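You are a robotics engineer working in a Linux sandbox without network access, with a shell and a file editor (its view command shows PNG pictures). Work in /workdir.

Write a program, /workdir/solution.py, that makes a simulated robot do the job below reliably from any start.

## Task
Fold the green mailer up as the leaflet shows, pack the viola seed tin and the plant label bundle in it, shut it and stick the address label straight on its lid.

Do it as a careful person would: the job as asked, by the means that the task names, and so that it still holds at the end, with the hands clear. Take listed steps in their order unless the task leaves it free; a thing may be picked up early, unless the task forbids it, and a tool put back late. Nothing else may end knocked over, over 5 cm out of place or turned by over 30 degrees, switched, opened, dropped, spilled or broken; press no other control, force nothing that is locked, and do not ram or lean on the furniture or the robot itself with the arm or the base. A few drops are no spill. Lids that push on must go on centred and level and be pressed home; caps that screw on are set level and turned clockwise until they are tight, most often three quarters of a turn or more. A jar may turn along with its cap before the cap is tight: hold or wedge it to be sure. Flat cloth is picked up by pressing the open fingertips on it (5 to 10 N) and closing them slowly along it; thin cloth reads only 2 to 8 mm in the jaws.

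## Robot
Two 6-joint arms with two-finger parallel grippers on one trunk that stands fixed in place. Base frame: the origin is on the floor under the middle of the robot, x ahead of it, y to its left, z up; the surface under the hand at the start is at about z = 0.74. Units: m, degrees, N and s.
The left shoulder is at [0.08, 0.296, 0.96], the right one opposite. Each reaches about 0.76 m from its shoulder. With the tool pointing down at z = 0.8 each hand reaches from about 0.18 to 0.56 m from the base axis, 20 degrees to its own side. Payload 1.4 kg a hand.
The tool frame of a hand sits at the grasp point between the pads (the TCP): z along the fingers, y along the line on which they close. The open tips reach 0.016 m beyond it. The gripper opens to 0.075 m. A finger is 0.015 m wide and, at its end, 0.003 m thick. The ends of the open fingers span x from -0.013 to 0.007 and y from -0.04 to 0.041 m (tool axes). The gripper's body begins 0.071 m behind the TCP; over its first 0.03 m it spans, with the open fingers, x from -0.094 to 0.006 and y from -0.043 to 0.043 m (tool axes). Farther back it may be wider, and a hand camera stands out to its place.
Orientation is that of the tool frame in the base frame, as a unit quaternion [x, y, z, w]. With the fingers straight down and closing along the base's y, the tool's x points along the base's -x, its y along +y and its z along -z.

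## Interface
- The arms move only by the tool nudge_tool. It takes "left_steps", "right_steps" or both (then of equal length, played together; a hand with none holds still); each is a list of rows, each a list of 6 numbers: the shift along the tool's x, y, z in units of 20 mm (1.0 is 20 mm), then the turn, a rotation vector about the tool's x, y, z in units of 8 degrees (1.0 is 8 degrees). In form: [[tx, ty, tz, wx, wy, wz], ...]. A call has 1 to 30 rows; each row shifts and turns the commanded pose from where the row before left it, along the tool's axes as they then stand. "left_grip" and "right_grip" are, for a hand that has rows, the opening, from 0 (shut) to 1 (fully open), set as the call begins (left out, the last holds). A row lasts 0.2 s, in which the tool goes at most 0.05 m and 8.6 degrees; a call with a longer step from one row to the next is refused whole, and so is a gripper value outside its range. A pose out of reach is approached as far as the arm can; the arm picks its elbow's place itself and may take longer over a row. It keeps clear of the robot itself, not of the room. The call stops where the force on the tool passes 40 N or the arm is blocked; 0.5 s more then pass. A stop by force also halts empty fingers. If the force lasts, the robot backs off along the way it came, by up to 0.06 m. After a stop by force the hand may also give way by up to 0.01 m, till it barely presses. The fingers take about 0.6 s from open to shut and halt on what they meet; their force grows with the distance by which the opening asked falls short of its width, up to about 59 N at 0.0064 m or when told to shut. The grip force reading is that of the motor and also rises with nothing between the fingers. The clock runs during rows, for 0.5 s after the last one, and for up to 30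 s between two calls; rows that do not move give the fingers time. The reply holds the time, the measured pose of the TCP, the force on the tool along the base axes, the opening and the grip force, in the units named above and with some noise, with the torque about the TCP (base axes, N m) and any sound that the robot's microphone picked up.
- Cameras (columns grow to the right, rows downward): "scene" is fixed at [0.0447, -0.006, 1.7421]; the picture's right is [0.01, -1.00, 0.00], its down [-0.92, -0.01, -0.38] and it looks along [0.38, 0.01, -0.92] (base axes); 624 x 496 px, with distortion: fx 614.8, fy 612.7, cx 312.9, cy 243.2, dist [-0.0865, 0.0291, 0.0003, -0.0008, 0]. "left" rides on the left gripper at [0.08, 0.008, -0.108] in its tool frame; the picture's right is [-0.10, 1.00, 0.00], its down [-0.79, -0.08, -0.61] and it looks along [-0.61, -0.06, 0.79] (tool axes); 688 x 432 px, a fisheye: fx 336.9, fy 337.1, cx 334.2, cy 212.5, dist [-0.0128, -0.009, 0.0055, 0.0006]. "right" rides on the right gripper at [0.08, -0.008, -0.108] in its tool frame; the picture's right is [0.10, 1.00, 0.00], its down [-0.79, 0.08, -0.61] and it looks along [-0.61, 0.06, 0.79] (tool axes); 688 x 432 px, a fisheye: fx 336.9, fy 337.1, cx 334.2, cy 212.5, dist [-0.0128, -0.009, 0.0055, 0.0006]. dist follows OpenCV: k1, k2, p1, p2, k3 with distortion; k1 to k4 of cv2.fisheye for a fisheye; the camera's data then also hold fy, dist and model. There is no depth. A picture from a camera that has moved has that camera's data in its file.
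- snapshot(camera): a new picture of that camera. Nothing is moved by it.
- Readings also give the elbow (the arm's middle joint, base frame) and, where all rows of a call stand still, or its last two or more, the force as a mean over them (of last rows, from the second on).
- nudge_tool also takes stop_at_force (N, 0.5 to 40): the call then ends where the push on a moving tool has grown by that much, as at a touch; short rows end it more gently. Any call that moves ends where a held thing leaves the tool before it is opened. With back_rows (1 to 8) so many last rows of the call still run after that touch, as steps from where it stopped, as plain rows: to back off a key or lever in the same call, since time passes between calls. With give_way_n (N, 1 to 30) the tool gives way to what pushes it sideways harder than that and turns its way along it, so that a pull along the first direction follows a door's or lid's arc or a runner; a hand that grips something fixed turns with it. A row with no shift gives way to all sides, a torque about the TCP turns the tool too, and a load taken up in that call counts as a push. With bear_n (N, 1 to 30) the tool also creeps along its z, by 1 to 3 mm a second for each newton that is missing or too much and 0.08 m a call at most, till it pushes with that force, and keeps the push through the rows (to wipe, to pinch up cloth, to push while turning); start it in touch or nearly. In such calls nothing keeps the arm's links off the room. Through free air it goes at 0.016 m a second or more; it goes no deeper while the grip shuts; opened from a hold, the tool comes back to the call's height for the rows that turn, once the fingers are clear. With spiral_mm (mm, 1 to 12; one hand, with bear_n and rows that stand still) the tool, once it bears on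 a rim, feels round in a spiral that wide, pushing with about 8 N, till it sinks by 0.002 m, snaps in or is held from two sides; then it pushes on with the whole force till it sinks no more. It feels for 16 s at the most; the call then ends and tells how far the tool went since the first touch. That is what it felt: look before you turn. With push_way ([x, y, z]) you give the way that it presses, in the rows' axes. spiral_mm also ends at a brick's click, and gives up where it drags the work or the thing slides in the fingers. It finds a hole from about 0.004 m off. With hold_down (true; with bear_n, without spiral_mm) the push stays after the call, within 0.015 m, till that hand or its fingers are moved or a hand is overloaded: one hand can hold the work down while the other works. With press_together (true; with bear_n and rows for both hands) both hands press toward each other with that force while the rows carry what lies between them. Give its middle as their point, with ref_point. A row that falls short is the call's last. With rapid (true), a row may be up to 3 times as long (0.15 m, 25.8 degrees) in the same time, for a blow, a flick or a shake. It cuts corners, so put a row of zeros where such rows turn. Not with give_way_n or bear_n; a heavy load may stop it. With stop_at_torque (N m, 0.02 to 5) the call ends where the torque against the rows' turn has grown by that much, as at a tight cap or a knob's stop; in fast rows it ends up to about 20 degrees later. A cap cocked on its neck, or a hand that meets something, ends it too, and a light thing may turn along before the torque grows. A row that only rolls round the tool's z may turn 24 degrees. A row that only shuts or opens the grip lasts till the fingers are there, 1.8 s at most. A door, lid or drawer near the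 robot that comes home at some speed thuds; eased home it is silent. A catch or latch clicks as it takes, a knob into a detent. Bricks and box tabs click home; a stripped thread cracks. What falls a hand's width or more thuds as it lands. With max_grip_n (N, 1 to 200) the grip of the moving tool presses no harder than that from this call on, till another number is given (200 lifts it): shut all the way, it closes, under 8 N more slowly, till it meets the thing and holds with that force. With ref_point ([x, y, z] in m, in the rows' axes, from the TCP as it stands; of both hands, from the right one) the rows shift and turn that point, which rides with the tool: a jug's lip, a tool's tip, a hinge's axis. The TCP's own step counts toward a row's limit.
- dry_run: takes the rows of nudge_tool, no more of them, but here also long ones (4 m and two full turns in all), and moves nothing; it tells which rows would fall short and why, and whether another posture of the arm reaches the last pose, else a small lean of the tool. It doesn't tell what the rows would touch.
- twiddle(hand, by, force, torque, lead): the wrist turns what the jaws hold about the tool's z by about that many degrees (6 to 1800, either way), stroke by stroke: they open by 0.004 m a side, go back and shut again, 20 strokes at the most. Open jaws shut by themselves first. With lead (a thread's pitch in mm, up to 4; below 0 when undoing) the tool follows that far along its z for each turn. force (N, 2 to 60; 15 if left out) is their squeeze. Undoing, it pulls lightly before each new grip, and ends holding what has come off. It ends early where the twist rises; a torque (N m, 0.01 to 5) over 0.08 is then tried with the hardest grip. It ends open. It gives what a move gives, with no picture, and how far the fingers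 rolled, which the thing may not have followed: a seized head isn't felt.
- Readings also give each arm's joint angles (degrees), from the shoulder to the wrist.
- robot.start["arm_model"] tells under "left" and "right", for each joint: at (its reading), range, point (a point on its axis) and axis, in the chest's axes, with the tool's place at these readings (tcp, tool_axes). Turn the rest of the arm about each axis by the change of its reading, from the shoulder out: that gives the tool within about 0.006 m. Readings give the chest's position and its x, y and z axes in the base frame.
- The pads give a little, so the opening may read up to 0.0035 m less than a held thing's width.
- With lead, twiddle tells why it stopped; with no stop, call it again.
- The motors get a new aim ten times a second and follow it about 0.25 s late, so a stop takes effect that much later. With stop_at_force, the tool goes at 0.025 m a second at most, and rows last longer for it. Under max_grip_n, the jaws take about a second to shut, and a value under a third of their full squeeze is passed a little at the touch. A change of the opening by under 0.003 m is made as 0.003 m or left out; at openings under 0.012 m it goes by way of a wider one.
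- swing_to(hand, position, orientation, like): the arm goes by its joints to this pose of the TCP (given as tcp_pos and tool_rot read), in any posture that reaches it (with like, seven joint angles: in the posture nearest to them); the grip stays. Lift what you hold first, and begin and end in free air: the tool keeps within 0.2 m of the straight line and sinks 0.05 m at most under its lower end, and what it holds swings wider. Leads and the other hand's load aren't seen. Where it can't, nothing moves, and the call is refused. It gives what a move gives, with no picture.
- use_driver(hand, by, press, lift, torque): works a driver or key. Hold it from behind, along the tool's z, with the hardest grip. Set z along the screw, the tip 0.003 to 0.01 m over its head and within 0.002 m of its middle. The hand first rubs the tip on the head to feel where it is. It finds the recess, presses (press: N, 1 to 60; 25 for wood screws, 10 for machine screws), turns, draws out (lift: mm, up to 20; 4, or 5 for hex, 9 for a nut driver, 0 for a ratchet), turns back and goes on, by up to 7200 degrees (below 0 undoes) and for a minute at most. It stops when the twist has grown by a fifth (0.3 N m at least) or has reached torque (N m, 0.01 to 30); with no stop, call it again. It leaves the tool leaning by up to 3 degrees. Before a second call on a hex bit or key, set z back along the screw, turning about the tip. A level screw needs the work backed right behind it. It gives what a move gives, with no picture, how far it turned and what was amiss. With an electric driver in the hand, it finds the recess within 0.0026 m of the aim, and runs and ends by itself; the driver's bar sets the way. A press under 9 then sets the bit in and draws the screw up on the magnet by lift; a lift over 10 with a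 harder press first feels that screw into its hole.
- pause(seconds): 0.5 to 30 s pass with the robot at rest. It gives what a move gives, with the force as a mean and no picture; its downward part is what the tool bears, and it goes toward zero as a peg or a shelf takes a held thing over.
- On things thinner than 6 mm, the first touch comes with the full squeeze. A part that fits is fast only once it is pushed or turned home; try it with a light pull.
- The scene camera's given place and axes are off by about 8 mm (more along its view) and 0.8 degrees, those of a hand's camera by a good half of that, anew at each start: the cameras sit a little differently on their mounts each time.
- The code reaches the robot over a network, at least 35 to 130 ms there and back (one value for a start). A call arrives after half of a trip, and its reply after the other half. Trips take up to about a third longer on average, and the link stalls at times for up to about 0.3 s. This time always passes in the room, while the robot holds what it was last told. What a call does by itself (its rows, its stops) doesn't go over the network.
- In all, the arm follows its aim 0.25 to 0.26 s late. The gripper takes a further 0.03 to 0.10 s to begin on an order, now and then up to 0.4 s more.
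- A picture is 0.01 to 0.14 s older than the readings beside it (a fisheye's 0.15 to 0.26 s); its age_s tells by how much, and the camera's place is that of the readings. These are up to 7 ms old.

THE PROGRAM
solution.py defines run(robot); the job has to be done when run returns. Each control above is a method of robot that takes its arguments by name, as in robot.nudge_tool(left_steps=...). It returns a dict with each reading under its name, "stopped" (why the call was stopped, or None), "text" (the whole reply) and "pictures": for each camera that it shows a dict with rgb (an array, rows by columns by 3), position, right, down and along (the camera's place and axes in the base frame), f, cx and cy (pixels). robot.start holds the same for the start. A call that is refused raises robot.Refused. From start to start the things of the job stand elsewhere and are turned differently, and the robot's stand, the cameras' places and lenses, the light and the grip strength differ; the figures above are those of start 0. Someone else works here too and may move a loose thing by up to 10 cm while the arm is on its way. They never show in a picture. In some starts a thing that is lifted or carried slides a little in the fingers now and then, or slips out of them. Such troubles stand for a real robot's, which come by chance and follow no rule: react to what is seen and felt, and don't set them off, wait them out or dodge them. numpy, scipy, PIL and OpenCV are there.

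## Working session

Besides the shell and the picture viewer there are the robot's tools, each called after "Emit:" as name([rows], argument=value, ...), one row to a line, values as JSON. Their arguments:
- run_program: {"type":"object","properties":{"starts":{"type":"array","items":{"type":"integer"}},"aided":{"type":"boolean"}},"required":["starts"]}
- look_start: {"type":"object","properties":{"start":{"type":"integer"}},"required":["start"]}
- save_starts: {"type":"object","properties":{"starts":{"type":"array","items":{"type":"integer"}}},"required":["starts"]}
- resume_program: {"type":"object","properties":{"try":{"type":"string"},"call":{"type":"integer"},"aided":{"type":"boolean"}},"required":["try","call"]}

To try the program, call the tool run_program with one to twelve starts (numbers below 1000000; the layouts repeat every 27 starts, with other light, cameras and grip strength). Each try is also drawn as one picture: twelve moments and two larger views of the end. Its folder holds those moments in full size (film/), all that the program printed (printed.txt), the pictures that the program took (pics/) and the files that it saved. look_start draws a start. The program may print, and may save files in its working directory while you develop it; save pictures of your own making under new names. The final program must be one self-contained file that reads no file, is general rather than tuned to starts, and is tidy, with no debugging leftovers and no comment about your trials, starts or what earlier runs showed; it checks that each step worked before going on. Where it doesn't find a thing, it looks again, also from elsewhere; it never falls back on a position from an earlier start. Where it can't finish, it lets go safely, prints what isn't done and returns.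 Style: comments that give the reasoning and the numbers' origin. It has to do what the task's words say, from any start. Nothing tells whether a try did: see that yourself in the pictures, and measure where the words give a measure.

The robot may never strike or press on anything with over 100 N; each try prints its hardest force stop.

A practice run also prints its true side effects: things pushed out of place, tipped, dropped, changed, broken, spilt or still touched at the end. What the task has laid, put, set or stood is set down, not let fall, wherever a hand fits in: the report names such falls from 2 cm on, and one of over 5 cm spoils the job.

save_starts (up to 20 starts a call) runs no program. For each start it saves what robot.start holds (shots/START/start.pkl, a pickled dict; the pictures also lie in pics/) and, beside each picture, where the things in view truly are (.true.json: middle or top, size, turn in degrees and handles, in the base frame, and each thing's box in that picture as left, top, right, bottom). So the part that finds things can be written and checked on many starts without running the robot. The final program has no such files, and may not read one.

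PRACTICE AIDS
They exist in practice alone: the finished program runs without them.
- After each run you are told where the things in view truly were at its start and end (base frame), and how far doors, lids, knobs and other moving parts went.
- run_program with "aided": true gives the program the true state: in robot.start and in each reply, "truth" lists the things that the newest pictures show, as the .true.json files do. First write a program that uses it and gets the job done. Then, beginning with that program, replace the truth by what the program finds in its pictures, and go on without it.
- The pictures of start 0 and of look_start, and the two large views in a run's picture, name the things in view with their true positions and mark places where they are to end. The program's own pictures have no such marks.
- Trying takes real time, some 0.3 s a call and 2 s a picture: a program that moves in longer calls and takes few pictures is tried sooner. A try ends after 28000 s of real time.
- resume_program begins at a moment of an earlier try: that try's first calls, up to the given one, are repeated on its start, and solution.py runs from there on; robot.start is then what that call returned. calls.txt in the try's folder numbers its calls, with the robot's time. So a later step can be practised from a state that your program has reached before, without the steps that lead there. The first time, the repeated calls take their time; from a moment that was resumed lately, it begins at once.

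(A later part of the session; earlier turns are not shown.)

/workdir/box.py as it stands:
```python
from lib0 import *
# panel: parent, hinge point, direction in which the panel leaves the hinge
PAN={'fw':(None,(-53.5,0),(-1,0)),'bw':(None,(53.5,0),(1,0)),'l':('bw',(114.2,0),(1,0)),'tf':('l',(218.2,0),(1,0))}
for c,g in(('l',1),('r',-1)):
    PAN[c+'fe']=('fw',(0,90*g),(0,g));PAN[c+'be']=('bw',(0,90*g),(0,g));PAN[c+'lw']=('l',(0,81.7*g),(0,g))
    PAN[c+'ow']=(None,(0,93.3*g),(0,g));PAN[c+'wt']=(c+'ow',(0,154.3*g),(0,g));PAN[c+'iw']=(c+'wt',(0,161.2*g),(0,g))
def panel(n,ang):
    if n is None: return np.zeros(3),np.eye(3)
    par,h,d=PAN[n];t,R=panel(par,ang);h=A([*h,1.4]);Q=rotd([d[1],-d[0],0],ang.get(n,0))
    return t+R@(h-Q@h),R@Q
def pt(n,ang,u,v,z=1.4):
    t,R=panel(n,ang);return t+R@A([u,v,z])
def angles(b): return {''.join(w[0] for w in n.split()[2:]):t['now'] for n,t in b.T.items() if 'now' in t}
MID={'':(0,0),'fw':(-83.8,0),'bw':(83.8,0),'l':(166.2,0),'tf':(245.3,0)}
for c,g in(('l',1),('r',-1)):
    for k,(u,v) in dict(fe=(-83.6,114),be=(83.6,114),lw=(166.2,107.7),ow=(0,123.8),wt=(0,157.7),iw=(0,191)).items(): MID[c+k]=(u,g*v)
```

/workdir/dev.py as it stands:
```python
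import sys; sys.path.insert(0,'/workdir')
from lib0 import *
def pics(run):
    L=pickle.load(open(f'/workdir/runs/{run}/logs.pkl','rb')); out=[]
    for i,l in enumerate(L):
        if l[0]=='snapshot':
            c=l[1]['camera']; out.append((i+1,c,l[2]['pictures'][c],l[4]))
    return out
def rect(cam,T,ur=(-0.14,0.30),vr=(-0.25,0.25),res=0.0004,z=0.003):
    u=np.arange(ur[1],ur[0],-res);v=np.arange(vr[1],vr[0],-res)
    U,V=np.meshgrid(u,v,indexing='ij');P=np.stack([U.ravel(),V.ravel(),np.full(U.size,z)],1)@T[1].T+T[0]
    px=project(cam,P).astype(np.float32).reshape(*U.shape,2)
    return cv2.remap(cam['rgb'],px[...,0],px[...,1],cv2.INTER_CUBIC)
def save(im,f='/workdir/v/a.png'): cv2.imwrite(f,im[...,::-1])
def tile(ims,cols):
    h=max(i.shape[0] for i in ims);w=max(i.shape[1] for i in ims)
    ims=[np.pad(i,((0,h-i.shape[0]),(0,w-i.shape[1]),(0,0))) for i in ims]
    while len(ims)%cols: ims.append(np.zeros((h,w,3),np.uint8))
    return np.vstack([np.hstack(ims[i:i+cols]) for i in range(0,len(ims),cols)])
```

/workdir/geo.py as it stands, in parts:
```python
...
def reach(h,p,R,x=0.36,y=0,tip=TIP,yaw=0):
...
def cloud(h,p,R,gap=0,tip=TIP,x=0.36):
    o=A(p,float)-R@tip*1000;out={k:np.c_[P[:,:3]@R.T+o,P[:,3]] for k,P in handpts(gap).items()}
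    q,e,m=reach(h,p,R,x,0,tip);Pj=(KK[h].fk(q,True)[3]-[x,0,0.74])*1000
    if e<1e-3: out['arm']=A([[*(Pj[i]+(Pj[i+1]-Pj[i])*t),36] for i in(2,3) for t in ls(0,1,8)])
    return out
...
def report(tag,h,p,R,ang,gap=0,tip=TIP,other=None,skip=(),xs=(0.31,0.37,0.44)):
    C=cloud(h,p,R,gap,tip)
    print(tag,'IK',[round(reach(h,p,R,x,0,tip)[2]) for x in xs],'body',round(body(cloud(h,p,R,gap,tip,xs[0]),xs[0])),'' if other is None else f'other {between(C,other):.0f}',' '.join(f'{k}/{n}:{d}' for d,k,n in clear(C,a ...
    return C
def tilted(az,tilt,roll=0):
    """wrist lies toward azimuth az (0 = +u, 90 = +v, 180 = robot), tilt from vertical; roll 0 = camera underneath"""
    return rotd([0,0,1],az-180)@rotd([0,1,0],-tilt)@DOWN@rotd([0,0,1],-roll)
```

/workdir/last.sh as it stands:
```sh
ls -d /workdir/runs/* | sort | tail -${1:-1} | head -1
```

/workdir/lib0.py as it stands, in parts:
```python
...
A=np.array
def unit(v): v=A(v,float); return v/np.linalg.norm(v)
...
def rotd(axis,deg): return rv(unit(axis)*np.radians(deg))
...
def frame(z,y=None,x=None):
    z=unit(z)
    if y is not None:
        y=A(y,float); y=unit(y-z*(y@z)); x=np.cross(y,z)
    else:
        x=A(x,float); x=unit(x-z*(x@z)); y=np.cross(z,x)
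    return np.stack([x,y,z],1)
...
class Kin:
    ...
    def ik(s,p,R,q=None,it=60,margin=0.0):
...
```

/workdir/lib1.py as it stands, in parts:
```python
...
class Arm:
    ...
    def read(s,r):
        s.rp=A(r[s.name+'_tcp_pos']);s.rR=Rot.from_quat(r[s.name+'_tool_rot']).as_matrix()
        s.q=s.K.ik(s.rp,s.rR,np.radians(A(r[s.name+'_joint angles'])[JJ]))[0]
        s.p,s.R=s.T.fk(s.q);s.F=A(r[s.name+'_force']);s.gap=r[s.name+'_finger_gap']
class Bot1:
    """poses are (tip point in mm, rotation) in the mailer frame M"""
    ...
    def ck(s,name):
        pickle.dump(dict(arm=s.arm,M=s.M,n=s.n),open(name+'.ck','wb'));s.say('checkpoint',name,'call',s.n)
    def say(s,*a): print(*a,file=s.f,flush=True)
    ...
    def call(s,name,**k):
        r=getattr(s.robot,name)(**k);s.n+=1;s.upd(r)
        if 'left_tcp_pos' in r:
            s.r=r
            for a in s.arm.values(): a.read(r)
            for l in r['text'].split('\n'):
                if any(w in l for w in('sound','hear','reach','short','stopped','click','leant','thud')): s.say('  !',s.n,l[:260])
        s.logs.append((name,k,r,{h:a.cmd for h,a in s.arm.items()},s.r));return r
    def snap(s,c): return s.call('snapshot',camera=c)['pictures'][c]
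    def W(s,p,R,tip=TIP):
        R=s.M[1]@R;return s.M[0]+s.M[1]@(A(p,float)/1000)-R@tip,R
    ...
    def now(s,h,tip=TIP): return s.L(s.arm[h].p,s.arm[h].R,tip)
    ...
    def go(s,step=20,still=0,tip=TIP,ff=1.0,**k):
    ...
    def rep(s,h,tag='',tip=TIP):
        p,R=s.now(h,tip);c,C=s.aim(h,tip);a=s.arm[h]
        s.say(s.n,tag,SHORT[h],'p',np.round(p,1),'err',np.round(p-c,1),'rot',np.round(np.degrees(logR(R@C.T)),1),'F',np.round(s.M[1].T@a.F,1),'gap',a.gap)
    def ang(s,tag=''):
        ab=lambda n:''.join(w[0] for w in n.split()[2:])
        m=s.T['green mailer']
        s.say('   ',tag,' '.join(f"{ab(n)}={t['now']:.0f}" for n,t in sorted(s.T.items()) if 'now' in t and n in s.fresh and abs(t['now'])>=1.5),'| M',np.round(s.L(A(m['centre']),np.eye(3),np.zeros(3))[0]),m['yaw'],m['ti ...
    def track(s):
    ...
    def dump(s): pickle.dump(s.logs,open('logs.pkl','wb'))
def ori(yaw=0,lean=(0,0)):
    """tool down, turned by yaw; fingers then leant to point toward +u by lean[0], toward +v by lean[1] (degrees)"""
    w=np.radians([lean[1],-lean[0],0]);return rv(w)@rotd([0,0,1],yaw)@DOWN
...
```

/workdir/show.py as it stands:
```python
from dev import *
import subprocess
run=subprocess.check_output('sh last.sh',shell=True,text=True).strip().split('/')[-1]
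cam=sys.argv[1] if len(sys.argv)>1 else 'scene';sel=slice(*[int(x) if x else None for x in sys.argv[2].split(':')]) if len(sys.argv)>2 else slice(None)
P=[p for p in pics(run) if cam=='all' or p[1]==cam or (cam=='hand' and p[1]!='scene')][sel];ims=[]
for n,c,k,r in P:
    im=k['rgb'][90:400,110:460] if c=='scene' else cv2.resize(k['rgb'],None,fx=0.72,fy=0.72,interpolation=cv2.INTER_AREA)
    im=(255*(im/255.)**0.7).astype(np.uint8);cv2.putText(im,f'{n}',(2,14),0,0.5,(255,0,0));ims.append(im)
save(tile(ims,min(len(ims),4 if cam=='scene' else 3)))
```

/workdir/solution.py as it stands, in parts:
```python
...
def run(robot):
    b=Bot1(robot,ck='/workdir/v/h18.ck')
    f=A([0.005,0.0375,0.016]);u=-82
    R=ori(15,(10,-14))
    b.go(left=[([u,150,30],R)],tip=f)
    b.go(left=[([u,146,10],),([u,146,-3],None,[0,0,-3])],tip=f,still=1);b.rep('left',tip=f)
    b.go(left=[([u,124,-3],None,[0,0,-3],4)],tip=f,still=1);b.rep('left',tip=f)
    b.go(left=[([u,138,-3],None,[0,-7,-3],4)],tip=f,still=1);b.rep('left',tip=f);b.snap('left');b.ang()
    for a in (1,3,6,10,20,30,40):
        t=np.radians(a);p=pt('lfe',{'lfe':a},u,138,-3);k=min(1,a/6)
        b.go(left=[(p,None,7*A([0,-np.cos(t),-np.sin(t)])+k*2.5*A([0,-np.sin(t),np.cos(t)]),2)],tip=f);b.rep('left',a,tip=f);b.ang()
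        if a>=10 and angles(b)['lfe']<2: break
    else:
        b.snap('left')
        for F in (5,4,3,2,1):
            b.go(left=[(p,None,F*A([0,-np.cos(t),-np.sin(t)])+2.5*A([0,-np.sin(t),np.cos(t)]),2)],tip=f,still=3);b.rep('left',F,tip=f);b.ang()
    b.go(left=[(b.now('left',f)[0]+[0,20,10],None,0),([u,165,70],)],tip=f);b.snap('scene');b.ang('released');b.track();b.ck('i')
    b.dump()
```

View /workdir/v/a.png

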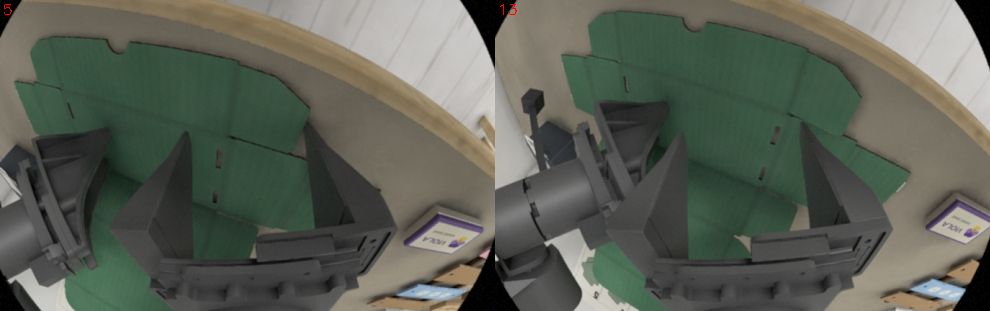

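```bash
cd /workdir
cat > exp/e22.py <<'EOF'
import sys; sys.path.insert(0,'/workdir')
from lib1 import *
from box import *
def run(robot):
    b=Bot1(robot,ck='/workdir/v/h18.ck')
    f=A([0.005,0.0375,0.016]);u=-78
    R=ori(15,(10,-14))
    b.go(left=[([u,148,30],R)],tip=f)
    b.go(left=[([u,143,10],),([u,143,-3],None,[0,0,-2])],tip=f,still=1);b.rep('left',tip=f)
    b.go(left=[([u,138,-4],None,[0,-7,-3],3)],tip=f);b.rep('left',tip=f);b.ang()
    def P(a):
        t=np.radians(a);return pt('lfe',{'lfe':a},u,138,0)-[0,0,4],None,7*A([0,-np.cos(t),-np.sin(t)])+1.2*A([0,-np.sin(t),np.cos(t)]),1
    b.go(left=[P(a) for a in (5,20,35,50,60)],tip=f);b.rep('left',tip=f);b.ang()
    b.go(left=[(b.now('left',f)[0]+[0,15,10],None,0),([u,165,70],)],tip=f);b.snap('scene');b.ang('released');b.track();b.ck('i')
    def grasp(al,back=0,f=0):
        an={'fw':al};t,R=panel('fw',an);d=unit([-0.05,0.8,0.6]);a=np.radians(al)
        an['lfe']=np.degrees(np.arctan2(d@R[:,2],d[1]));t,R=panel('lfe',an)
        return pt('lfe',an,-86,108)+back*d,frame(-d,y=R[:,2]),f*3*A([np.sin(a),0,np.cos(a)])
    for sg in (1,-1):
        for al in (0,90,165):
            p,R,_=grasp(al);R=R@rotd([0,0,1],90-90*sg);q,e=b.arm['left'].T.ik(*b.W(p,R),np.radians([0,30,130,-15,45,0]));b.say(sg,al,np.degrees(q),e,R[:,0])
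    b.dump()
EOF
cp exp/e22.py solution.py
```

```text
(no output)
```

Emit:
resume_program(try="024_start18", call=87, aided=true)

```text
start 18: the program ran to its end; ended at 161 s after 6 calls; force stops 0; side effects: sp box is still touched; picture: runs/027_start18/film.png
truly, at the start (base frame, m): green mailer middle [0.361, 0.026, 0.741], turned -80.0 degrees; viola seed tin middle [0.336, 0.333, 0.748], turned -84.0 degrees; green mailer inside top [0.365, 0.027, 0.743], turned -80.0 degrees; plant label bundle middle [0.573, 0.271, 0.748], turned 88.0 degrees; address label middle [0.583, -0.3, 0.815], turned -84.0 degrees; green mailer left inner wall middle [0.327, 0.214, 0.741], turned to 0.0 degrees (shut 90.0, open 0.0); green mailer left wall top middle [0.333, 0.182, 0.741], turned to 0.0 degrees (shut 90.0, open 0.0); green mailer left outer wall middle [0.339, 0.148, 0.741], turned to -0.0 degrees (shut 90.0, open 0.0); green mailer left front ear middle [0.259, 0.123, 0.741], turned to -0.0 degrees (shut 90.0, open 0.0); green mailer left back ear middle [0.422, 0.152, 0.741], turned to 0.0 degrees (shut 90.0, open 0.0); green mailer right front ear middle [0.3, -0.1, 0.741], turned to -0.0 degrees (shut 90.0, open 0.0); green mailer front wall middle [0.278, 0.011, 0.741], turned to 0.0 degrees (shut 90.0, open 0.0); green mailer right outer wall middle [0.383, -0.096, 0.741], turned to -0.0 degrees (shut 90.0, open 0.0); green mailer right wall top middle [0.389, -0.129, 0.741], turned to 0.0 degrees (shut 90.0, open 0.0); green mailer right inner wall middle [0.395, -0.162, 0.741], turned to 0.0 degrees (shut 90.0, open 0.0); green mailer left lid wing middle [0.506, 0.158, 0.741], turned to 0.0 degrees (shut 90.0, open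 0.0)
truly, at the end (base frame, m): green mailer middle [0.397, 0.011, 0.741], turned -84.0 degrees; viola seed tin middle [0.336, 0.333, 0.748], turned -84.0 degrees; green mailer inside top [0.401, 0.011, 0.743], turned -84.0 degrees; plant label bundle middle [0.573, 0.271, 0.748], turned 88.0 degrees; address label middle [0.583, -0.3, 0.815], turned -84.0 degrees; green mailer back wall middle [0.466, 0.019, 0.768], turned to 59.8 degrees (shut 90.0, open 0.0); green mailer right outer wall middle [0.411, -0.112, 0.742], turned to 0.4 degrees (shut 90.0, open 0.0); green mailer left front ear middle [0.302, 0.113, 0.75], turned to 21.7 degrees (shut 90.0, open 0.0); green mailer front wall middle [0.314, 0.002, 0.741], turned to 0.0 degrees (shut 90.0, open 0.0); green mailer right back ear middle [0.478, -0.094, 0.767], turned to 0.1 degrees (shut 90.0, open 0.0); green mailer right front ear middle [0.328, -0.111, 0.742], turned to 1.2 degrees (shut 90.0, open 0.0); green mailer right wall top middle [0.415, -0.146, 0.742], turned to 0.6 degrees (shut 90.0, open 0.0); green mailer left outer wall middle [0.383, 0.134, 0.742], turned to 0.1 degrees (shut 90.0, open 0.0); green mailer left wall top middle [0.379, 0.168, 0.742], turned to 0.5 degrees (shut 90.0, open 0.0); green mailer left inner wall middle [0.376, 0.201, 0.742], turned to -0.0 degrees (shut 90.0, open 0.0); green mailer lid middle [0.507, 0.023, 0.839], turned to 0.2 degrees (shut 90.0, open 0.0)
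truly, parts that move: green mailer left inner wall turns from 90 (shut) to 0 (open) degrees: 0 at the start, 0 to 0 on the way, -0 at the end; green mailer left wall top turns from 90 (shut) to 0 (open) degrees: 0 at the start, 0 to 0.5 on the way, 0.5 at the end; green mailer left outer wall turns from 90 (shut) to 0 (open) degrees: -0 at the start, -0 to 0.1 on the way, 0.1 at the end; green mailer left front ear turns from 90 (shut) to 0 (open) degrees: -0 at the start, -0 to 51.9 on the way, 21.7 at the end; green mailer left back ear turns from 90 (shut) to 0 (open) degrees: 0 at the start, 0 to 0.1 on the way, 0.1 at the end; green mailer right front ear turns from 90 (shut) to 0 (open) degrees: -0 at the start, -0 to 1.2 on the way, 1.2 at the end; green mailer front wall turns from 90 (shut) to 0 (open) degrees: 0 at the start, 0 to 0.2 on the way, 0 at the end; green mailer right outer wall turns from 90 (shut) to 0 (open) degrees: -0 at the start, -0 to 0.4 on the way, 0.4 at the end
```

```bash
cd /workdir; cat $(sh last.sh)/log.txt
```

```text
89  L p [-82.5 146.9  -5.2] err [-4.5  3.9 -2.2] rot [ 0.6  0.7 -0.1] F [-0.9  2.  10.5] gap 0.0748
90  L p [-81.  133.6  -4.4] err [-3.  -4.4 -0.4] rot [-0.1  0.9  0.1] F [-1.5  7.8  2.4] gap 0.0751
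     bw=60 | M [-0. -0.  1.] -84.0 0 
91  L p [-81.5 115.9  34.8] err [-3.5  0.7 -3.5] rot [0.7 0.6 0.2] F [1.1 3.4 1.7] gap 0.0751
     bw=60 lfe=52 | M [-0. -0.  1.] -84.0 0 
    released bw=60 lfe=22 | M [-0. -0.  1.] -84.0 0 
   track [397.3  11.1] 6.5 res 0.9 12
checkpoint i call 93
1 0 [  18.63   33.47  165.07  -49.82   46.34 -118.  ] 0.07233849984046009 [1.   0.04 0.03]
1 90 [ 15.39  19.84 146.45 -14.62  44.72 -50.17] 3.0353857578809406e-06 [-0.04  0.6  -0.8 ]
1 165 [  8.17  36.31 129.5   -6.69  41.71  15.74] 8.811831173579799e-07 [-0.98  0.09 -0.2 ]
-1 0 [ 10.26  34.09 144.94 -22.2   42.49  30.75] 1.055121691592926e-08 [-1.   -0.04 -0.03]
-1 90 [  5.07  36.16 147.   -20.49  40.69 115.3 ] 1.332411700939777e-07 [ 0.04 -0.6   0.8 ]
-1 165 [  12.34   32.17  152.45  -29.99   43.35 -118.  ] 0.1442434213425124 [ 0.98 -0.09  0.2 ]
```

```bash
cd /workdir; cp runs/027_start18/i.ck v/i18.ck; cat > g4.py <<'EOF'
from geo import *
print(np.degrees(KK['left'].lim).T)
def grasp(al,d):
    an={'fw':al,'bw':62};t,R=panel('fw',an);d=unit(d)
    an['lfe']=np.degrees(np.arctan2(d@R[:,2],d[1]));t,R=panel('lfe',an)
    return pt('lfe',an,-86,108),frame(-d,y=R[:,2]),an
for d in ([-0.3,0.74,0.6],[-0.5,0.62,0.6],[-0.5,0.75,0.45],[0,0.8,0.6],[0.3,0.74,0.6]):
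  for sg in(1,-1):
    s=''
    for al in (0,45,90,130,165):
        p,R,an=grasp(al,d);R=R@rotd([0,0,1],90-90*sg)
        s+=f' |{al} e{an["lfe"]:.0f}'
        for x in (0.33,0.39):
            q,e,m=reach('left',p,R,x);s+=f' ({np.degrees(q[2]):.0f},{np.degrees(q[5]):.0f},{m:.0f})'
    print(d,sg,s)
EOF
python g4.py
```

```text
[[-148.  -88.    2.  -88.    2. -118.]
 [ 173.  118.  175.   88.  178.  118.]]
[-0.3, 0.74, 0.6] 1  |0 e39 (175,-118,-166) (170,-118,-52) |45 e16 (175,-79,-32) (166,-87,9) |90 e-22 (169,-28,6) (155,-34,20) |130 e-40 (161,3,14) (146,-1,29) |165 e-42 (155,25,20) (141,22,34)
[-0.3, 0.74, 0.6] -1  |0 e39 (168,40,7) (155,35,20) |45 e16 (168,79,7) (154,76,21) |90 e-22 (172,118,-76) (159,118,-63) |130 e-40 (171,118,-222) (160,118,-207) |165 e-42 (171,-118,-97) (159,-118,-116)
[-0.5, 0.62, 0.6] 1  |0 e44 (175,59,-191) (174,-118,-101) |45 e7 (175,-60,-23) (170,-70,5) |90 e-39 (175,-8,0) (163,-14,12) |130 e-51 (169,16,6) (156,12,19) |165 e-49 (165,34,10) (152,31,23)
[-0.5, 0.62, 0.6] -1  |0 e44 (175,50,-12) (165,44,10) |45 e7 (175,99,-70) (166,94,9) |90 e-39 (175,-118,-146) (168,118,-145) |130 e-51 (175,118,-202) (168,-118,-165) |165 e-49 (175,-118,-124) (163,-118,-83)
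[-0.5, 0.75, 0.45] 1  |0 e31 (170,72,-92) (174,112,-234) |45 e-3 (175,-57,-221) (175,-64,-103) |90 e-34 (175,-12,-56) (167,-17,8) |130 e-42 (172,14,-3) (159,11,16) |165 e-37 (165,38,0) (152,35,19)
[-0.5, 0.75, 0.45] -1  |0 e31 (175,54,-156) (164,50,-21) |45 e-3 (175,105,-215) (163,102,-46) |90 e-34 (169,-12,-183) (165,118,-134) |130 e-42 (175,-87,-168) (163,118,-234) |165 e-37 (175,118,-196) (166,-118,-153)
[0, 0.8, 0.6] 1  |0 e37 (172,-118,-108) (158,-118,-135) |45 e28 (165,-109,9) (150,-116,2) |90 e0 (153,-61,22) (138,-67,37) |130 e-26 (142,-21,33) (126,-25,36) |165 e-36 (135,6,36) (119,3,36)
[0, 0.8, 0.6] -1  |0 e37 (150,20,25) (135,16,36) |45 e28 (148,52,27) (132,49,35) |90 e0 (150,99,19) (135,97,21) |130 e-26 (155,118,-112) (140,118,-102) |165 e-36 (159,-118,-182) (145,-118,-199)
[0.3, 0.74, 0.6] 1  |0 e39 (153,-118,-203) (136,118,-197) |45 e41 (143,-118,-79) (127,-118,-98) |90 e22 (130,-99,19) (113,-104,14) |130 e-12 (118,-50,36) (99,-54,36) |165 e-34 (111,-15,36) (91,-18,36)
[0.3, 0.74, 0.6] -1  |0 e39 (128,1,36) (110,-3,36) |45 e41 (124,29,36) (107,27,37) |90 e22 (124,66,37) (106,64,38) |130 e-12 (130,117,1) (113,115,3) |165 e-34 (133,118,-146) (117,118,-138)
```

```bash
cd /workdir; cat > g4.py <<'EOF'
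from geo import *
def grasp(al,d):
    an={'fw':al,'bw':65};t,R=panel('fw',an);d=unit(d)
    an['lfe']=np.degrees(np.arctan2(d@R[:,2],d[1]));t,R=panel('lfe',an)
    return pt('lfe',an,-88,110),frame(-d,y=-R[:,2]),an
H=cloud('right',[10,-20,3],tilted(255,28),52)
for al,ds in ((0,[[0,.8,.55]]),(45,[[0,.8,.5]]),(90,[[0,.8,.5],[0,.7,.7]]),(110,[[.2,.7,.6],[.25,.6,.75]]),(130,[[.4,.7,.55],[.5,.55,.65]]),(150,[[.55,.65,.45],[.65,.5,.55],[.7,.35,.6]]),(165,[[.65,.55,.45],[.75,.35,.55],[.7,.15,.7]])):
    for d in ds:
        p,R,an=grasp(al,d)
        report(f'{al} {d} e{an["lfe"]:.0f} j7 {np.degrees(reach("left",p,R,0.36)[0][5]):.0f}','left',p,R,an,3,other=H,skip=[('tip','lfe'),('finger','lfe')],xs=(0.33,0.39))
EOF
python g4.py
```

```text
0 [0, 0.8, 0.55] e35 j7 17 IK [24, 33] body 16 other 122 
45 [0, 0.8, 0.5] e24 j7 50 IK [27, 30] body 53 other 114 body/table:-4
90 [0, 0.8, 0.5] e0 j7 96 IK [21, 23] body 122 other 106 body/table:2
90 [0, 0.7, 0.7] e0 j7 100 IK [16, 19] body 122 other 105 
110 [0.2, 0.7, 0.6] e-1 j7 100 IK [17, 19] body 129 other 104 body/table:8
110 [0.25, 0.6, 0.75] e-2 j7 104 IK [13, 15] body 136 other 89 
130 [0.4, 0.7, 0.55] e-4 j7 102 IK [15, 16] body 144 other 103 body/table:-2
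130 [0.5, 0.55, 0.65] e-4 j7 104 IK [14, 15] body 161 other 81 
150 [0.55, 0.65, 0.45] e-10 j7 109 IK [8, 9] body 162 other 104 cam/llw:-18 body/table:0
150 [0.65, 0.5, 0.55] e-17 j7 118 IK [-2, 1] body 176 other 86 cam/llw:-14 cam/l:-2
150 [0.7, 0.35, 0.6] e-26 j7 118 IK [-40, -35] body 184 other 70 cam/l:-9 cam/llw:-8
165 [0.65, 0.55, 0.45] e-26 j7 118 IK [-42, -39] body 182 other 102 
165 [0.75, 0.35, 0.55] e-44 j7 118 IK [-110, -123] body 191 other 86 cam/llw:0
165 [0.7, 0.15, 0.7] e-73 j7 -118 IK [-196, -202] body 188 other 51 cam/llw:-6
```

```bash
cd /workdir; cat > exp/e23.py <<'EOF'
import sys; sys.path.insert(0,'/workdir')
from lib1 import *
from box import *
def run(robot):
    b=Bot1(robot,ck='/workdir/v/i18.ck')
    def grasp(al,back=0,f=0):
        an={'fw':al};t,R=panel('fw',an);a=np.radians(al)
        d=unit([np.interp(al,[90,110,130,145],[0,.2,.42,.55]),np.interp(al,[0,90,145],[.8,.75,.62]),np.interp(al,[0,45,90,145],[.55,.6,.65,.52])])
        an['lfe']=np.degrees(np.arctan2(d@R[:,2],d[1]));t,R=panel('lfe',an)
        return pt('lfe',an,-88,108)+back*d,frame(-d,y=-R[:,2]),f*4*A([np.sin(a),0,np.cos(a)])
    p,R,_=grasp(0,45)
    b.go(left=[(p+[0,10,30],R),(p-[0,0,6],)],left_grip=0.35)
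    b.go(left=[(grasp(0)[0]-[0,0,3],)],still=1,step=10);b.rep('left');b.snap('left')
    b.go(left=[(None,)],left_grip=0,max_grip_n=35,still=5);b.rep('left');b.ang()
    a0=0
    for a in (30,60,90,110,130,145):
        b.go(left=[grasp(x,0,1) for x in np.linspace(a0,a,6)[1:]],step=10,still=1);b.rep('left',a);b.snap('scene');b.ang();a0=a
    b.call('pause',seconds=20);b.ang();b.rep('right')
    b.go(left=[grasp(x,0,(x-80)/55) for x in np.linspace(a0,80,8)]);b.ang()
    b.go(left=[(None,),(None,),grasp(80,60)],left_grip=0.6);b.snap('scene');b.ang();b.track();b.ck('j')
    b.dump()
EOF
cp exp/e23.py solution.py
```

```text
(no output)
```

Emit:
resume_program(try="027_start18", call=93, aided=true)

```text
start 18: the program ran to its end; ended at 208 s after 20 calls; force stops 0; side effects: sp box is still touched; sp box back is still touched; picture: runs/028_start18/film.png
truly, at the start (base frame, m): green mailer middle [0.361, 0.026, 0.741], turned -80.0 degrees; viola seed tin middle [0.336, 0.333, 0.748], turned -84.0 degrees; green mailer inside top [0.365, 0.027, 0.743], turned -80.0 degrees; plant label bundle middle [0.573, 0.271, 0.748], turned 88.0 degrees; address label middle [0.583, -0.3, 0.815], turned -84.0 degrees; green mailer left inner wall middle [0.327, 0.214, 0.741], turned to 0.0 degrees (shut 90.0, open 0.0); green mailer left wall top middle [0.333, 0.182, 0.741], turned to 0.0 degrees (shut 90.0, open 0.0); green mailer left outer wall middle [0.339, 0.148, 0.741], turned to -0.0 degrees (shut 90.0, open 0.0); green mailer left front ear middle [0.259, 0.123, 0.741], turned to -0.0 degrees (shut 90.0, open 0.0); green mailer left back ear middle [0.422, 0.152, 0.741], turned to 0.0 degrees (shut 90.0, open 0.0); green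 mailer right front ear middle [0.3, -0.1, 0.741], turned to -0.0 degrees (shut 90.0, open 0.0); green mailer front wall middle [0.278, 0.011, 0.741], turned to 0.0 degrees (shut 90.0, open 0.0); green mailer right outer wall middle [0.383, -0.096, 0.741], turned to -0.0 degrees (shut 90.0, open 0.0); green mailer right wall top middle [0.389, -0.129, 0.741], turned to 0.0 degrees (shut 90.0, open 0.0); green mailer right inner wall middle [0.395, -0.162, 0.741], turned to 0.0 degrees (shut 90.0, open 0.0); green mailer left lid wing middle [0.506, 0.158, 0.741], turned to 0.0 degrees (shut 90.0, open 0.0)
truly, at the end (base frame, m): green mailer middle [0.383, -0.002, 0.741], turned -98.0 degrees; viola seed tin middle [0.336, 0.333, 0.748], turned -84.0 degrees; green mailer inside top [0.387, -0.003, 0.743], turned -98.0 degrees; plant label bundle middle [0.573, 0.271, 0.748], turned 88.0 degrees; address label middle [0.583, -0.3, 0.815], turned -84.0 degrees; green mailer back wall middle [0.457, -0.012, 0.764], turned to 47.1 degrees (shut 90.0, open 0.0); green mailer left front ear middle [0.335, 0.118, 0.769], turned to -3.2 degrees (shut 90.0, open 0.0); green mailer front wall middle [0.321, 0.006, 0.77], turned to 72.0 degrees (shut 90.0, open 0.0); green mailer right back ear middle [0.441, -0.124, 0.763], turned to 0.1 degrees (shut 90.0, open 0.0); green mailer right outer wall middle [0.367, -0.125, 0.742], turned to 0.8 degrees (shut 90.0, open 0.0); green mailer left wall top middle [0.404, 0.154, 0.742], turned to 0.3 degrees (shut 90.0, open 0.0); green mailer right front ear middle [0.306, -0.107, 0.769], turned to 1.1 degrees (shut 90.0, open 0.0); green mailer lid middle [0.512, -0.02, 0.824], turned to -0.1 degrees (shut 90.0, open 0.0); green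 mailer left inner wall middle [0.408, 0.187, 0.742], turned to -0.0 degrees (shut 90.0, open 0.0); green mailer left outer wall middle [0.399, 0.121, 0.742], turned to 0.1 degrees (shut 90.0, open 0.0); green mailer right wall top middle [0.362, -0.159, 0.742], turned to 0.6 degrees (shut 90.0, open 0.0)
truly, parts that move: green mailer left inner wall turns from 90 (shut) to 0 (open) degrees: 0 at the start, 0 to 0 on the way, -0 at the end; green mailer left wall top turns from 90 (shut) to 0 (open) degrees: 0 at the start, 0 to 0.5 on the way, 0.3 at the end; green mailer left outer wall turns from 90 (shut) to 0 (open) degrees: -0 at the start, -0 to 0.4 on the way, 0.1 at the end; green mailer left front ear turns from 90 (shut) to 0 (open) degrees: -0 at the start, -18.4 to 51.9 on the way, -3.2 at the end; green mailer left back ear turns from 90 (shut) to 0 (open) degrees: 0 at the start, 0 to 0.1 on the way, 0.1 at the end; green mailer right front ear turns from 90 (shut) to 0 (open) degrees: -0 at the start, -0 to 1.2 on the way, 1.1 at the end; green mailer front wall turns from 90 (shut) to 0 (open) degrees: 0 at the start, 0 to 121.9 on the way, 72 at the end; green mailer right outer wall turns from 90 (shut) to 0 (open) degrees: -0 at the start, -0 to 2.4 on the way, 0.8 at the end
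```

```bash
cd /workdir; cat $(sh last.sh)/log.txt; python show.py scene -4:
```

```text
95  L p [-93.2 106.2   7.1] err [-5.2  1.4 -1.5] rot [ 0.3  0.9 -0.1] F [-0.7  0.5  1.1] gap 0.0269
97  L p [-92.  105.2   7.2] err [-4.   0.3 -1.4] rot [-0.1  0.6 -0.2] F [-0.7  2.1  3.2] gap 0.0024
     bw=60 lfe=34 | M [-0. -0.  1.] -84.0 0 
98 30 L p [-83.3 105.2  24. ] err [-4.8  0.  -3.1] rot [ 0.3 -1.2 -2.1] F [-2.6 -0.9 -7.1] gap 0.0024
     bw=60 fw=25 lfe=35 | M [-2.  1.  2.] -82.0 0 
100 60 L p [-66.  107.9  34.1] err [-1.   1.2 -0.5] rot [ 0.2 -0.8 -1.3] F [-1.9  2.2 -4.9] gap 0.0024
     bw=60 fw=57 lfe=24 row=2 | M [-2.  1.  4.] -82.0 2 
102 90 L p [-53.  110.9  34. ] err [ 0.5  2.9 -1.9] rot [ 0.6 -1.9 -0.9] F [-1.8  2.3 -3.7] gap 0.0024
     bw=60 fw=87 lfe=2 row=2 | M [-0.  1.  5.] -83.0 2 
104 110 L p [-23.1 110.   31.8] err [19.1  2.  -2.2] rot [ 0.2 -7.4 -1.1] F [-3.8 -1.6 -2.1] gap 0.0027
     bw=61 fw=99 lfe=-11 row=2 | M [  7. -10.   3.] -95.0 1 
106 130 L p [-11.7 107.8  28. ] err [20.4 -0.2 -0.5] rot [-1.8 -9.  -2.5] F [-1.1  2.1  6. ] gap 0.0044
     bw=61 fw=113 lfe=-15 | M [ -1. -11.   1.] -102.0 0 
108 145 L p [ -8.6 107.   27.4] err [18.5 -0.7  3.6] rot [-4.7 -9.6 -3. ] F [-3.3  4.8  6.5] gap 0.0075
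     bw=48 fw=122 lfe=-18 | M [ -4. -11.   1.] -104.0 0 
     bw=46 fw=122 lfe=-18 | M [ -4. -11.   1.] -104.0 0 
110  R p [ 14.5 -33.3   2.3] err [13.  -6.  -1.7] rot [-0.  -2.7 -1.7] F [ 4.2 -2.6 16.8] gap 0.0503
     bw=45 fw=79 lfe=-6 row=2 | M [-16. -11.   3.] -98.0 1 
     bw=47 fw=72 lfe=-3 | M [-16. -11.   1.] -98.0 0 
   track [383.   -2.3] -7.6 res 1.1 12
checkpoint j call 113
```

View /workdir/v/a.png

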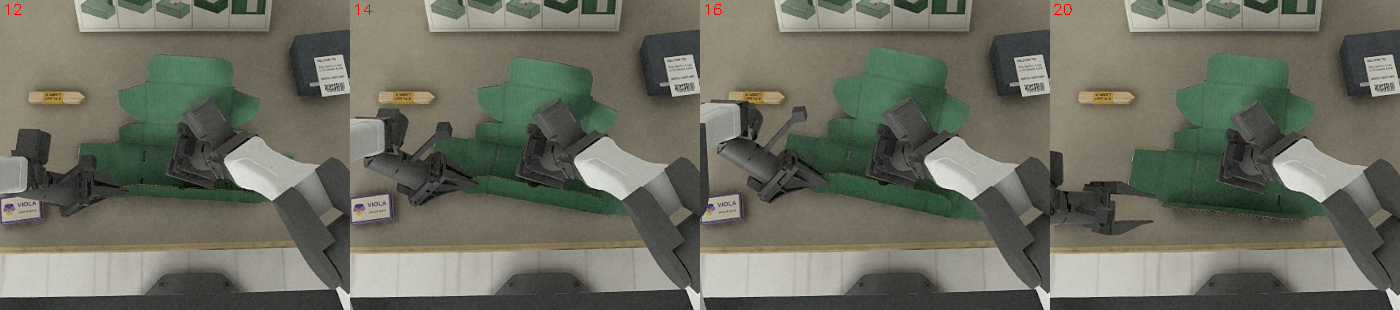

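```bash
cd /workdir; sed -i 's/f\*4\*A/f*0.5*A/' exp/e23.py; sed -i 's/(30,60,90,110,130,145)/(60,110,130,145)/' exp/e23.py; cp exp/e23.py solution.py
```

```text
(no output)
```

Emit:
resume_program(try="027_start18", call=93, aided=true)

```text
start 18: the program ran to its end; ended at 206 s after 16 calls; force stops 0; side effects: sp box is still touched; sp box back is still touched; picture: runs/029_start18/film.png
truly, at the start (base frame, m): green mailer middle [0.361, 0.026, 0.741], turned -80.0 degrees; viola seed tin middle [0.336, 0.333, 0.748], turned -84.0 degrees; green mailer inside top [0.365, 0.027, 0.743], turned -80.0 degrees; plant label bundle middle [0.573, 0.271, 0.748], turned 88.0 degrees; address label middle [0.583, -0.3, 0.815], turned -84.0 degrees; green mailer left inner wall middle [0.327, 0.214, 0.741], turned to 0.0 degrees (shut 90.0, open 0.0); green mailer left wall top middle [0.333, 0.182, 0.741], turned to 0.0 degrees (shut 90.0, open 0.0); green mailer left outer wall middle [0.339, 0.148, 0.741], turned to -0.0 degrees (shut 90.0, open 0.0); green mailer left front ear middle [0.259, 0.123, 0.741], turned to -0.0 degrees (shut 90.0, open 0.0); green mailer left back ear middle [0.422, 0.152, 0.741], turned to 0.0 degrees (shut 90.0, open 0.0); green mailer right front ear middle [0.3, -0.1, 0.741], turned to -0.0 degrees (shut 90.0, open 0.0); green mailer front wall middle [0.278, 0.011, 0.741], turned to 0.0 degrees (shut 90.0, open 0.0); green mailer right outer wall middle [0.383, -0.096, 0.741], turned to -0.0 degrees (shut 90.0, open 0.0); green mailer right wall top middle [0.389, -0.129, 0.741], turned to 0.0 degrees (shut 90.0, open 0.0); green mailer right inner wall middle [0.395, -0.162, 0.741],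 turned to 0.0 degrees (shut 90.0, open 0.0); green mailer left lid wing middle [0.506, 0.158, 0.741], turned to 0.0 degrees (shut 90.0, open 0.0)
truly, at the end (base frame, m): green mailer middle [0.384, -0.002, 0.741], turned -95.0 degrees; viola seed tin middle [0.336, 0.333, 0.748], turned -84.0 degrees; green mailer inside top [0.388, -0.002, 0.743], turned -95.0 degrees; plant label bundle middle [0.573, 0.271, 0.748], turned 88.0 degrees; address label middle [0.583, -0.3, 0.815], turned -84.0 degrees; green mailer back wall middle [0.466, -0.009, 0.753], turned to 23.0 degrees (shut 90.0, open 0.0); green mailer left front ear middle [0.331, 0.117, 0.769], turned to -2.9 degrees (shut 90.0, open 0.0); green mailer front wall middle [0.322, 0.004, 0.77], turned to 73.3 degrees (shut 90.0, open 0.0); green mailer right back ear middle [0.455, -0.122, 0.753], turned to 0.1 degrees (shut 90.0, open 0.0); green mailer right outer wall middle [0.374, -0.125, 0.742], turned to 0.7 degrees (shut 90.0, open 0.0); green mailer left wall top middle [0.398, 0.156, 0.743], turned to 0.2 degrees (shut 90.0, open 0.0); green mailer left inner wall middle [0.401, 0.189, 0.743], turned to -0.1 degrees (shut 90.0, open 0.0); green mailer right front ear middle [0.313, -0.109, 0.769], turned to 0.9 degrees (shut 90.0, open 0.0); green mailer left outer wall middle [0.395, 0.122, 0.742], turned to 0.9 degrees (shut 90.0, open 0.0); green mailer lid middle [0.541, -0.015, 0.786], turned to 0.1 degrees (shut 90.0, open 0.0); green mailer right wall top middle [0.371, -0.159, 0.742], turned to 0.5 degrees (shut 90.0, open 0.0)
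truly, parts that move: green mailer left inner wall turns from 90 (shut) to 0 (open) degrees: 0 at the start, -0.1 to 0 on the way, -0.1 at the end; green mailer left wall top turns from 90 (shut) to 0 (open) degrees: 0 at the start, 0 to 0.5 on the way, 0.2 at the end; green mailer left outer wall turns from 90 (shut) to 0 (open) degrees: -0 at the start, -0 to 0.9 on the way, 0.9 at the end; green mailer left front ear turns from 90 (shut) to 0 (open) degrees: -0 at the start, -14.4 to 34.3 on the way, -2.9 at the end; green mailer left back ear turns from 90 (shut) to 0 (open) degrees: 0 at the start, 0 to 0.1 on the way, 0.1 at the end; green mailer right front ear turns from 90 (shut) to 0 (open) degrees: -0 at the start, -0 to 1.2 on the way, 0.9 at the end; green mailer front wall turns from 90 (shut) to 0 (open) degrees: 0 at the start, 0 to 124 on the way, 73.3 at the end; green mailer right outer wall turns from 90 (shut) to 0 (open) degrees: -0 at the start, -0 to 1.4 on the way, 0.7 at the end
```

```bash
cd /workdir; cat $(sh last.sh)/log.txt
```

```text
95  L p [-93.2 106.2   7.1] err [-5.2  1.4 -1.5] rot [ 0.3  0.9 -0.1] F [-0.7  0.5  1.1] gap 0.0269
97  L p [-92.  105.2   7.2] err [-4.   0.3 -1.4] rot [-0.1  0.6 -0.2] F [-0.7  2.1  3.2] gap 0.0024
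     bw=60 lfe=34 | M [-0. -0.  1.] -84.0 0 
98 60 L p [-69.9 107.5  30.1] err [-4.9  0.8 -4.5] rot [ 0.3 -2.  -2.4] F [-0.7  0.2 -5.4] gap 0.0024
     bw=60 fw=55 lfe=26 | M [-3.  1.  2.] -81.0 0 
100 110 L p [-39.3 109.7  29. ] err [ 2.8  1.7 -5. ] rot [ 0.3 -4.3 -2.2] F [-2.5  1.2 -1.4] gap 0.0031
     bw=60 fw=102 lfe=-5 | M [-2. -7.  2.] -90.0 0 
102 130 L p [-24.4 107.9  27.1] err [ 7.7 -0.1 -1.3] rot [-2.  -6.8 -3.1] F [-2.5  2.1  2.3] gap 0.0048
     bw=57 fw=114 lfe=-10 | M [ -5. -11.   1.] -96.0 0 
104 145 L p [-19.4 107.1  26.8] err [ 7.7 -0.7  3. ] rot [-4.1 -7.3 -3.3] F [-3.5  5.1  5.3] gap 0.0071
     bw=29 fw=123 lfe=-14 | M [ -7. -10.   1.] -99.0 0 
     bw=27 fw=124 lfe=-14 | M [ -7. -10.   1.] -99.0 0 
106  R p [ 17.  -36.5   2.7] err [15.4 -9.1 -1.3] rot [-0.8 -3.2 -2.4] F [ 4.  -2.4 16.9] gap 0.0507
     bw=23 fw=79 lfe=-3 | M [-15. -12.   3.] -95.0 1 
     bw=23 fw=73 lfe=-3 | M [-15. -12.   1.] -95.0 0 
   track [384.4  -1.5] -5.0 res 0.8 12
checkpoint j call 109
```

```bash
cd /workdir; cat > g5.py <<'EOF'
from geo import *
for p,R in (([22,-20,3],ori(0,(22,0))),([22,-30,3],ori(15,(24,6))),([25,-20,3],ori(0,(26,0)))):
  for al in (60,90,120,140):
    report(f'{p} {al}','right',p,R,{'fw':al,'bw':62},75,xs=(0.33,0.39))
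EOF
python g5.py
python - <<'EOF'
s=open('exp/e23.py').read()
s=s.replace("    p,R,_=grasp(0,45)\n","""    b.go(right=[(None,None,0),([10,-20,25],),([20,-20,25],ori(0,(26,0)))]);b.go(right=[([25,-20,12],)],right_grip=1)
    b.go(right=[([26,-20,4],),(None,None,[0,0,-14])]);b.rep('right');b.snap('scene');b.ang();b.track()
    p,R,_=grasp(0,45)
""").replace("(60,110,130,145)","(60,110,130,140)").replace("max_grip_n=35","max_grip_n=50")
open('exp/e23.py','w').write(s)
EOF
cp exp/e23.py solution.py
```

```text
[22, -20, 3] 60 IK [65, 66] body 82  
[22, -20, 3] 90 IK [65, 66] body 82  
[22, -20, 3] 120 IK [65, 66] body 82  
[22, -20, 3] 140 IK [65, 66] body 82  finger/fw:4
[22, -30, 3] 60 IK [58, 70] body 83  
[22, -30, 3] 90 IK [58, 70] body 83  
[22, -30, 3] 120 IK [58, 70] body 83  finger/fw:2
[22, -30, 3] 140 IK [58, 70] body 83  finger/fw:1
[25, -20, 3] 60 IK [62, 71] body 79  
[25, -20, 3] 90 IK [62, 71] body 79  
[25, -20, 3] 120 IK [62, 71] body 79  
[25, -20, 3] 140 IK [62, 71] body 79  finger/fw:5
```

Emit:
resume_program(try="027_start18", call=93, aided=true)

```text
start 18: the program ran to its end; ended at 212 s after 20 calls; force stops 0; side effects: sp box is still touched; picture: runs/030_start18/film.png
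truly, at the start (base frame, m): green mailer middle [0.361, 0.026, 0.741], turned -80.0 degrees; viola seed tin middle [0.336, 0.333, 0.748], turned -84.0 degrees; green mailer inside top [0.365, 0.027, 0.743], turned -80.0 degrees; plant label bundle middle [0.573, 0.271, 0.748], turned 88.0 degrees; address label middle [0.583, -0.3, 0.815], turned -84.0 degrees; green mailer left inner wall middle [0.327, 0.214, 0.741], turned to 0.0 degrees (shut 90.0, open 0.0); green mailer left wall top middle [0.333, 0.182, 0.741], turned to 0.0 degrees (shut 90.0, open 0.0); green mailer left outer wall middle [0.339, 0.148, 0.741], turned to -0.0 degrees (shut 90.0, open 0.0); green mailer left front ear middle [0.259, 0.123, 0.741], turned to -0.0 degrees (shut 90.0, open 0.0); green mailer left back ear middle [0.422, 0.152, 0.741], turned to 0.0 degrees (shut 90.0, open 0.0); green mailer right front ear middle [0.3, -0.1, 0.741], turned to -0.0 degrees (shut 90.0, open 0.0); green mailer front wall middle [0.278, 0.011, 0.741], turned to 0.0 degrees (shut 90.0, open 0.0); green mailer right outer wall middle [0.383, -0.096, 0.741], turned to -0.0 degrees (shut 90.0, open 0.0); green mailer right wall top middle [0.389, -0.129, 0.741], turned to 0.0 degrees (shut 90.0, open 0.0); green mailer right inner wall middle [0.395, -0.162, 0.741], turned to 0.0 degrees (shut 90.0, open 0.0); green mailer left lid wing middle [0.506, 0.158, 0.741], turned to 0.0 degrees (shut 90.0, open 0.0)
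truly, at the end (base frame, m): green mailer middle [0.405, 0.011, 0.741], turned -85.0 degrees; viola seed tin middle [0.336, 0.333, 0.748], turned -84.0 degrees; plant label bundle middle [0.573, 0.271, 0.748], turned 88.0 degrees; address label middle [0.583, -0.3, 0.815], turned -84.0 degrees; green mailer back wall middle [0.474, 0.017, 0.768], turned to 60.1 degrees (shut 90.0, open 0.0); green mailer front wall middle [0.346, 0.006, 0.771], turned to 78.8 degrees (shut 90.0, open 0.0); green mailer left front ear middle [0.339, 0.119, 0.771], turned to 6.2 degrees (shut 90.0, open 0.0); green mailer right outer wall middle [0.416, -0.112, 0.742], turned to 0.2 degrees (shut 90.0, open 0.0); green mailer right back ear middle [0.482, -0.096, 0.767], turned to 0.1 degrees (shut 90.0, open 0.0); green mailer left wall top middle [0.392, 0.169, 0.742], turned to 0.5 degrees (shut 90.0, open 0.0); green mailer left inner wall middle [0.389, 0.202, 0.742], turned to -0.0 degrees (shut 90.0, open 0.0); green mailer left outer wall middle [0.394, 0.135, 0.742], turned to 0.0 degrees (shut 90.0, open 0.0); green mailer right front ear middle [0.355, -0.107, 0.77], turned to -1.0 degrees (shut 90.0, open 0.0); green mailer lid middle [0.514, 0.021, 0.839], turned to 0.2 degrees (shut 90.0, open 0.0); green mailer left back ear middle [0.463, 0.13, 0.767], turned to 0.1 degrees (shut 90.0, open 0.0); green mailer right wall top middle [0.418, -0.146, 0.742], turned to 0.6 degrees (shut 90.0, open 0.0)
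truly, parts that move: green mailer left inner wall turns from 90 (shut) to 0 (open) degrees: 0 at the start, 0 to 0 on the way, -0 at the end; green mailer left wall top turns from 90 (shut) to 0 (open) degrees: 0 at the start, 0 to 0.5 on the way, 0.5 at the end; green mailer left outer wall turns from 90 (shut) to 0 (open) degrees: -0 at the start, -0 to 0.1 on the way, 0 at the end; green mailer left front ear turns from 90 (shut) to 0 (open) degrees: -0 at the start, -8.5 to 34.3 on the way, 6.2 at the end; green mailer left back ear turns from 90 (shut) to 0 (open) degrees: 0 at the start, 0 to 0.1 on the way, 0.1 at the end; green mailer right front ear turns from 90 (shut) to 0 (open) degrees: -0 at the start, -6.9 to 1.2 on the way, -1 at the end; green mailer front wall turns from 90 (shut) to 0 (open) degrees: 0 at the start, 0 to 138.1 on the way, 78.8 at the end; green mailer right outer wall turns from 90 (shut) to 0 (open) degrees: -0 at the start, -0 to 0.6 on the way, 0.2 at the end
```

```bash
cd /workdir; cat $(sh last.sh)/log.txt
```

```text
96  R p [ 26.1 -19.2   0.4] err [ 0.1  0.8 -3.6] rot [-0.   0.4  0.2] F [-4.5 -1.6 20.7] gap 0.0751
     bw=60 lfe=22 | M [-0. -0.  1.] -84.0 0 
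   track [397.3  11.1] 6.5 res 1.1 12
99  L p [-95.2 107.    7.1] err [-7.2  2.1 -1.5] rot [ 0.3  1.1 -0.2] F [-1.   0.5  1.6] gap 0.0269
101  L p [-93.5 105.7   7.5] err [-5.5  0.9 -1.1] rot [ 0.1  0.9 -0. ] F [-1.   0.8  3.2] gap 0.002
     bw=60 lfe=34 | M [-0. -0.  1.] -83.0 0 
102 60 L p [-68.8 105.9  31.2] err [-3.9 -0.8 -3.4] rot [-0.4 -3.4 -3.6] F [ 0.1 -0.5 -6.5] gap 0.002
     bw=60 fw=52 lfe=27 | M [-0. -1.  2.] -81.0 1 
104 110 L p [-43.3 111.2  28.8] err [-1.2  3.2 -5.2] rot [ 0.  -0.   0.2] F [-1.9  2.7 -2.7] gap 0.002
     bw=60 fw=109 | M [2. 1. 2.] -82.0 0 
106 130 L p [-29.5 112.7  24.1] err [ 2.6  4.7 -4.3] rot [-0.   0.1  0.9] F [ 0.2  3.3 -1.6] gap 0.002
     bw=60 fw=129 lfe=-4 | M [5. 0. 2.] -84.0 0 
108 140 L p [-21.9 113.1  21.3] err [ 6.7  5.3 -4. ] rot [-0.8 -1.1  1.1] F [-1.1  4.6 -0.9] gap 0.002
     bw=60 fw=138 lfe=-8 rfe=-7 | M [8. 0. 1.] -85.0 0 
     bw=60 fw=138 lfe=-8 rfe=-7 | M [ 8. -1.  1.] -85.0 0 
110  R p [ 31.4 -19.5   0.6] err [ 5.3  0.4 -3.4] rot [ 0.1 -0.8 -0.7] F [-3.   0.  19.8] gap 0.0751
     bw=60 fw=79 lfe=6 | M [ 8. -1.  1.] -85.0 0 
     bw=60 fw=79 lfe=6 | M [ 8. -1.  1.] -85.0 0 
   track [405.   11.3] 4.9 res 0.9 12
checkpoint j call 113
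```

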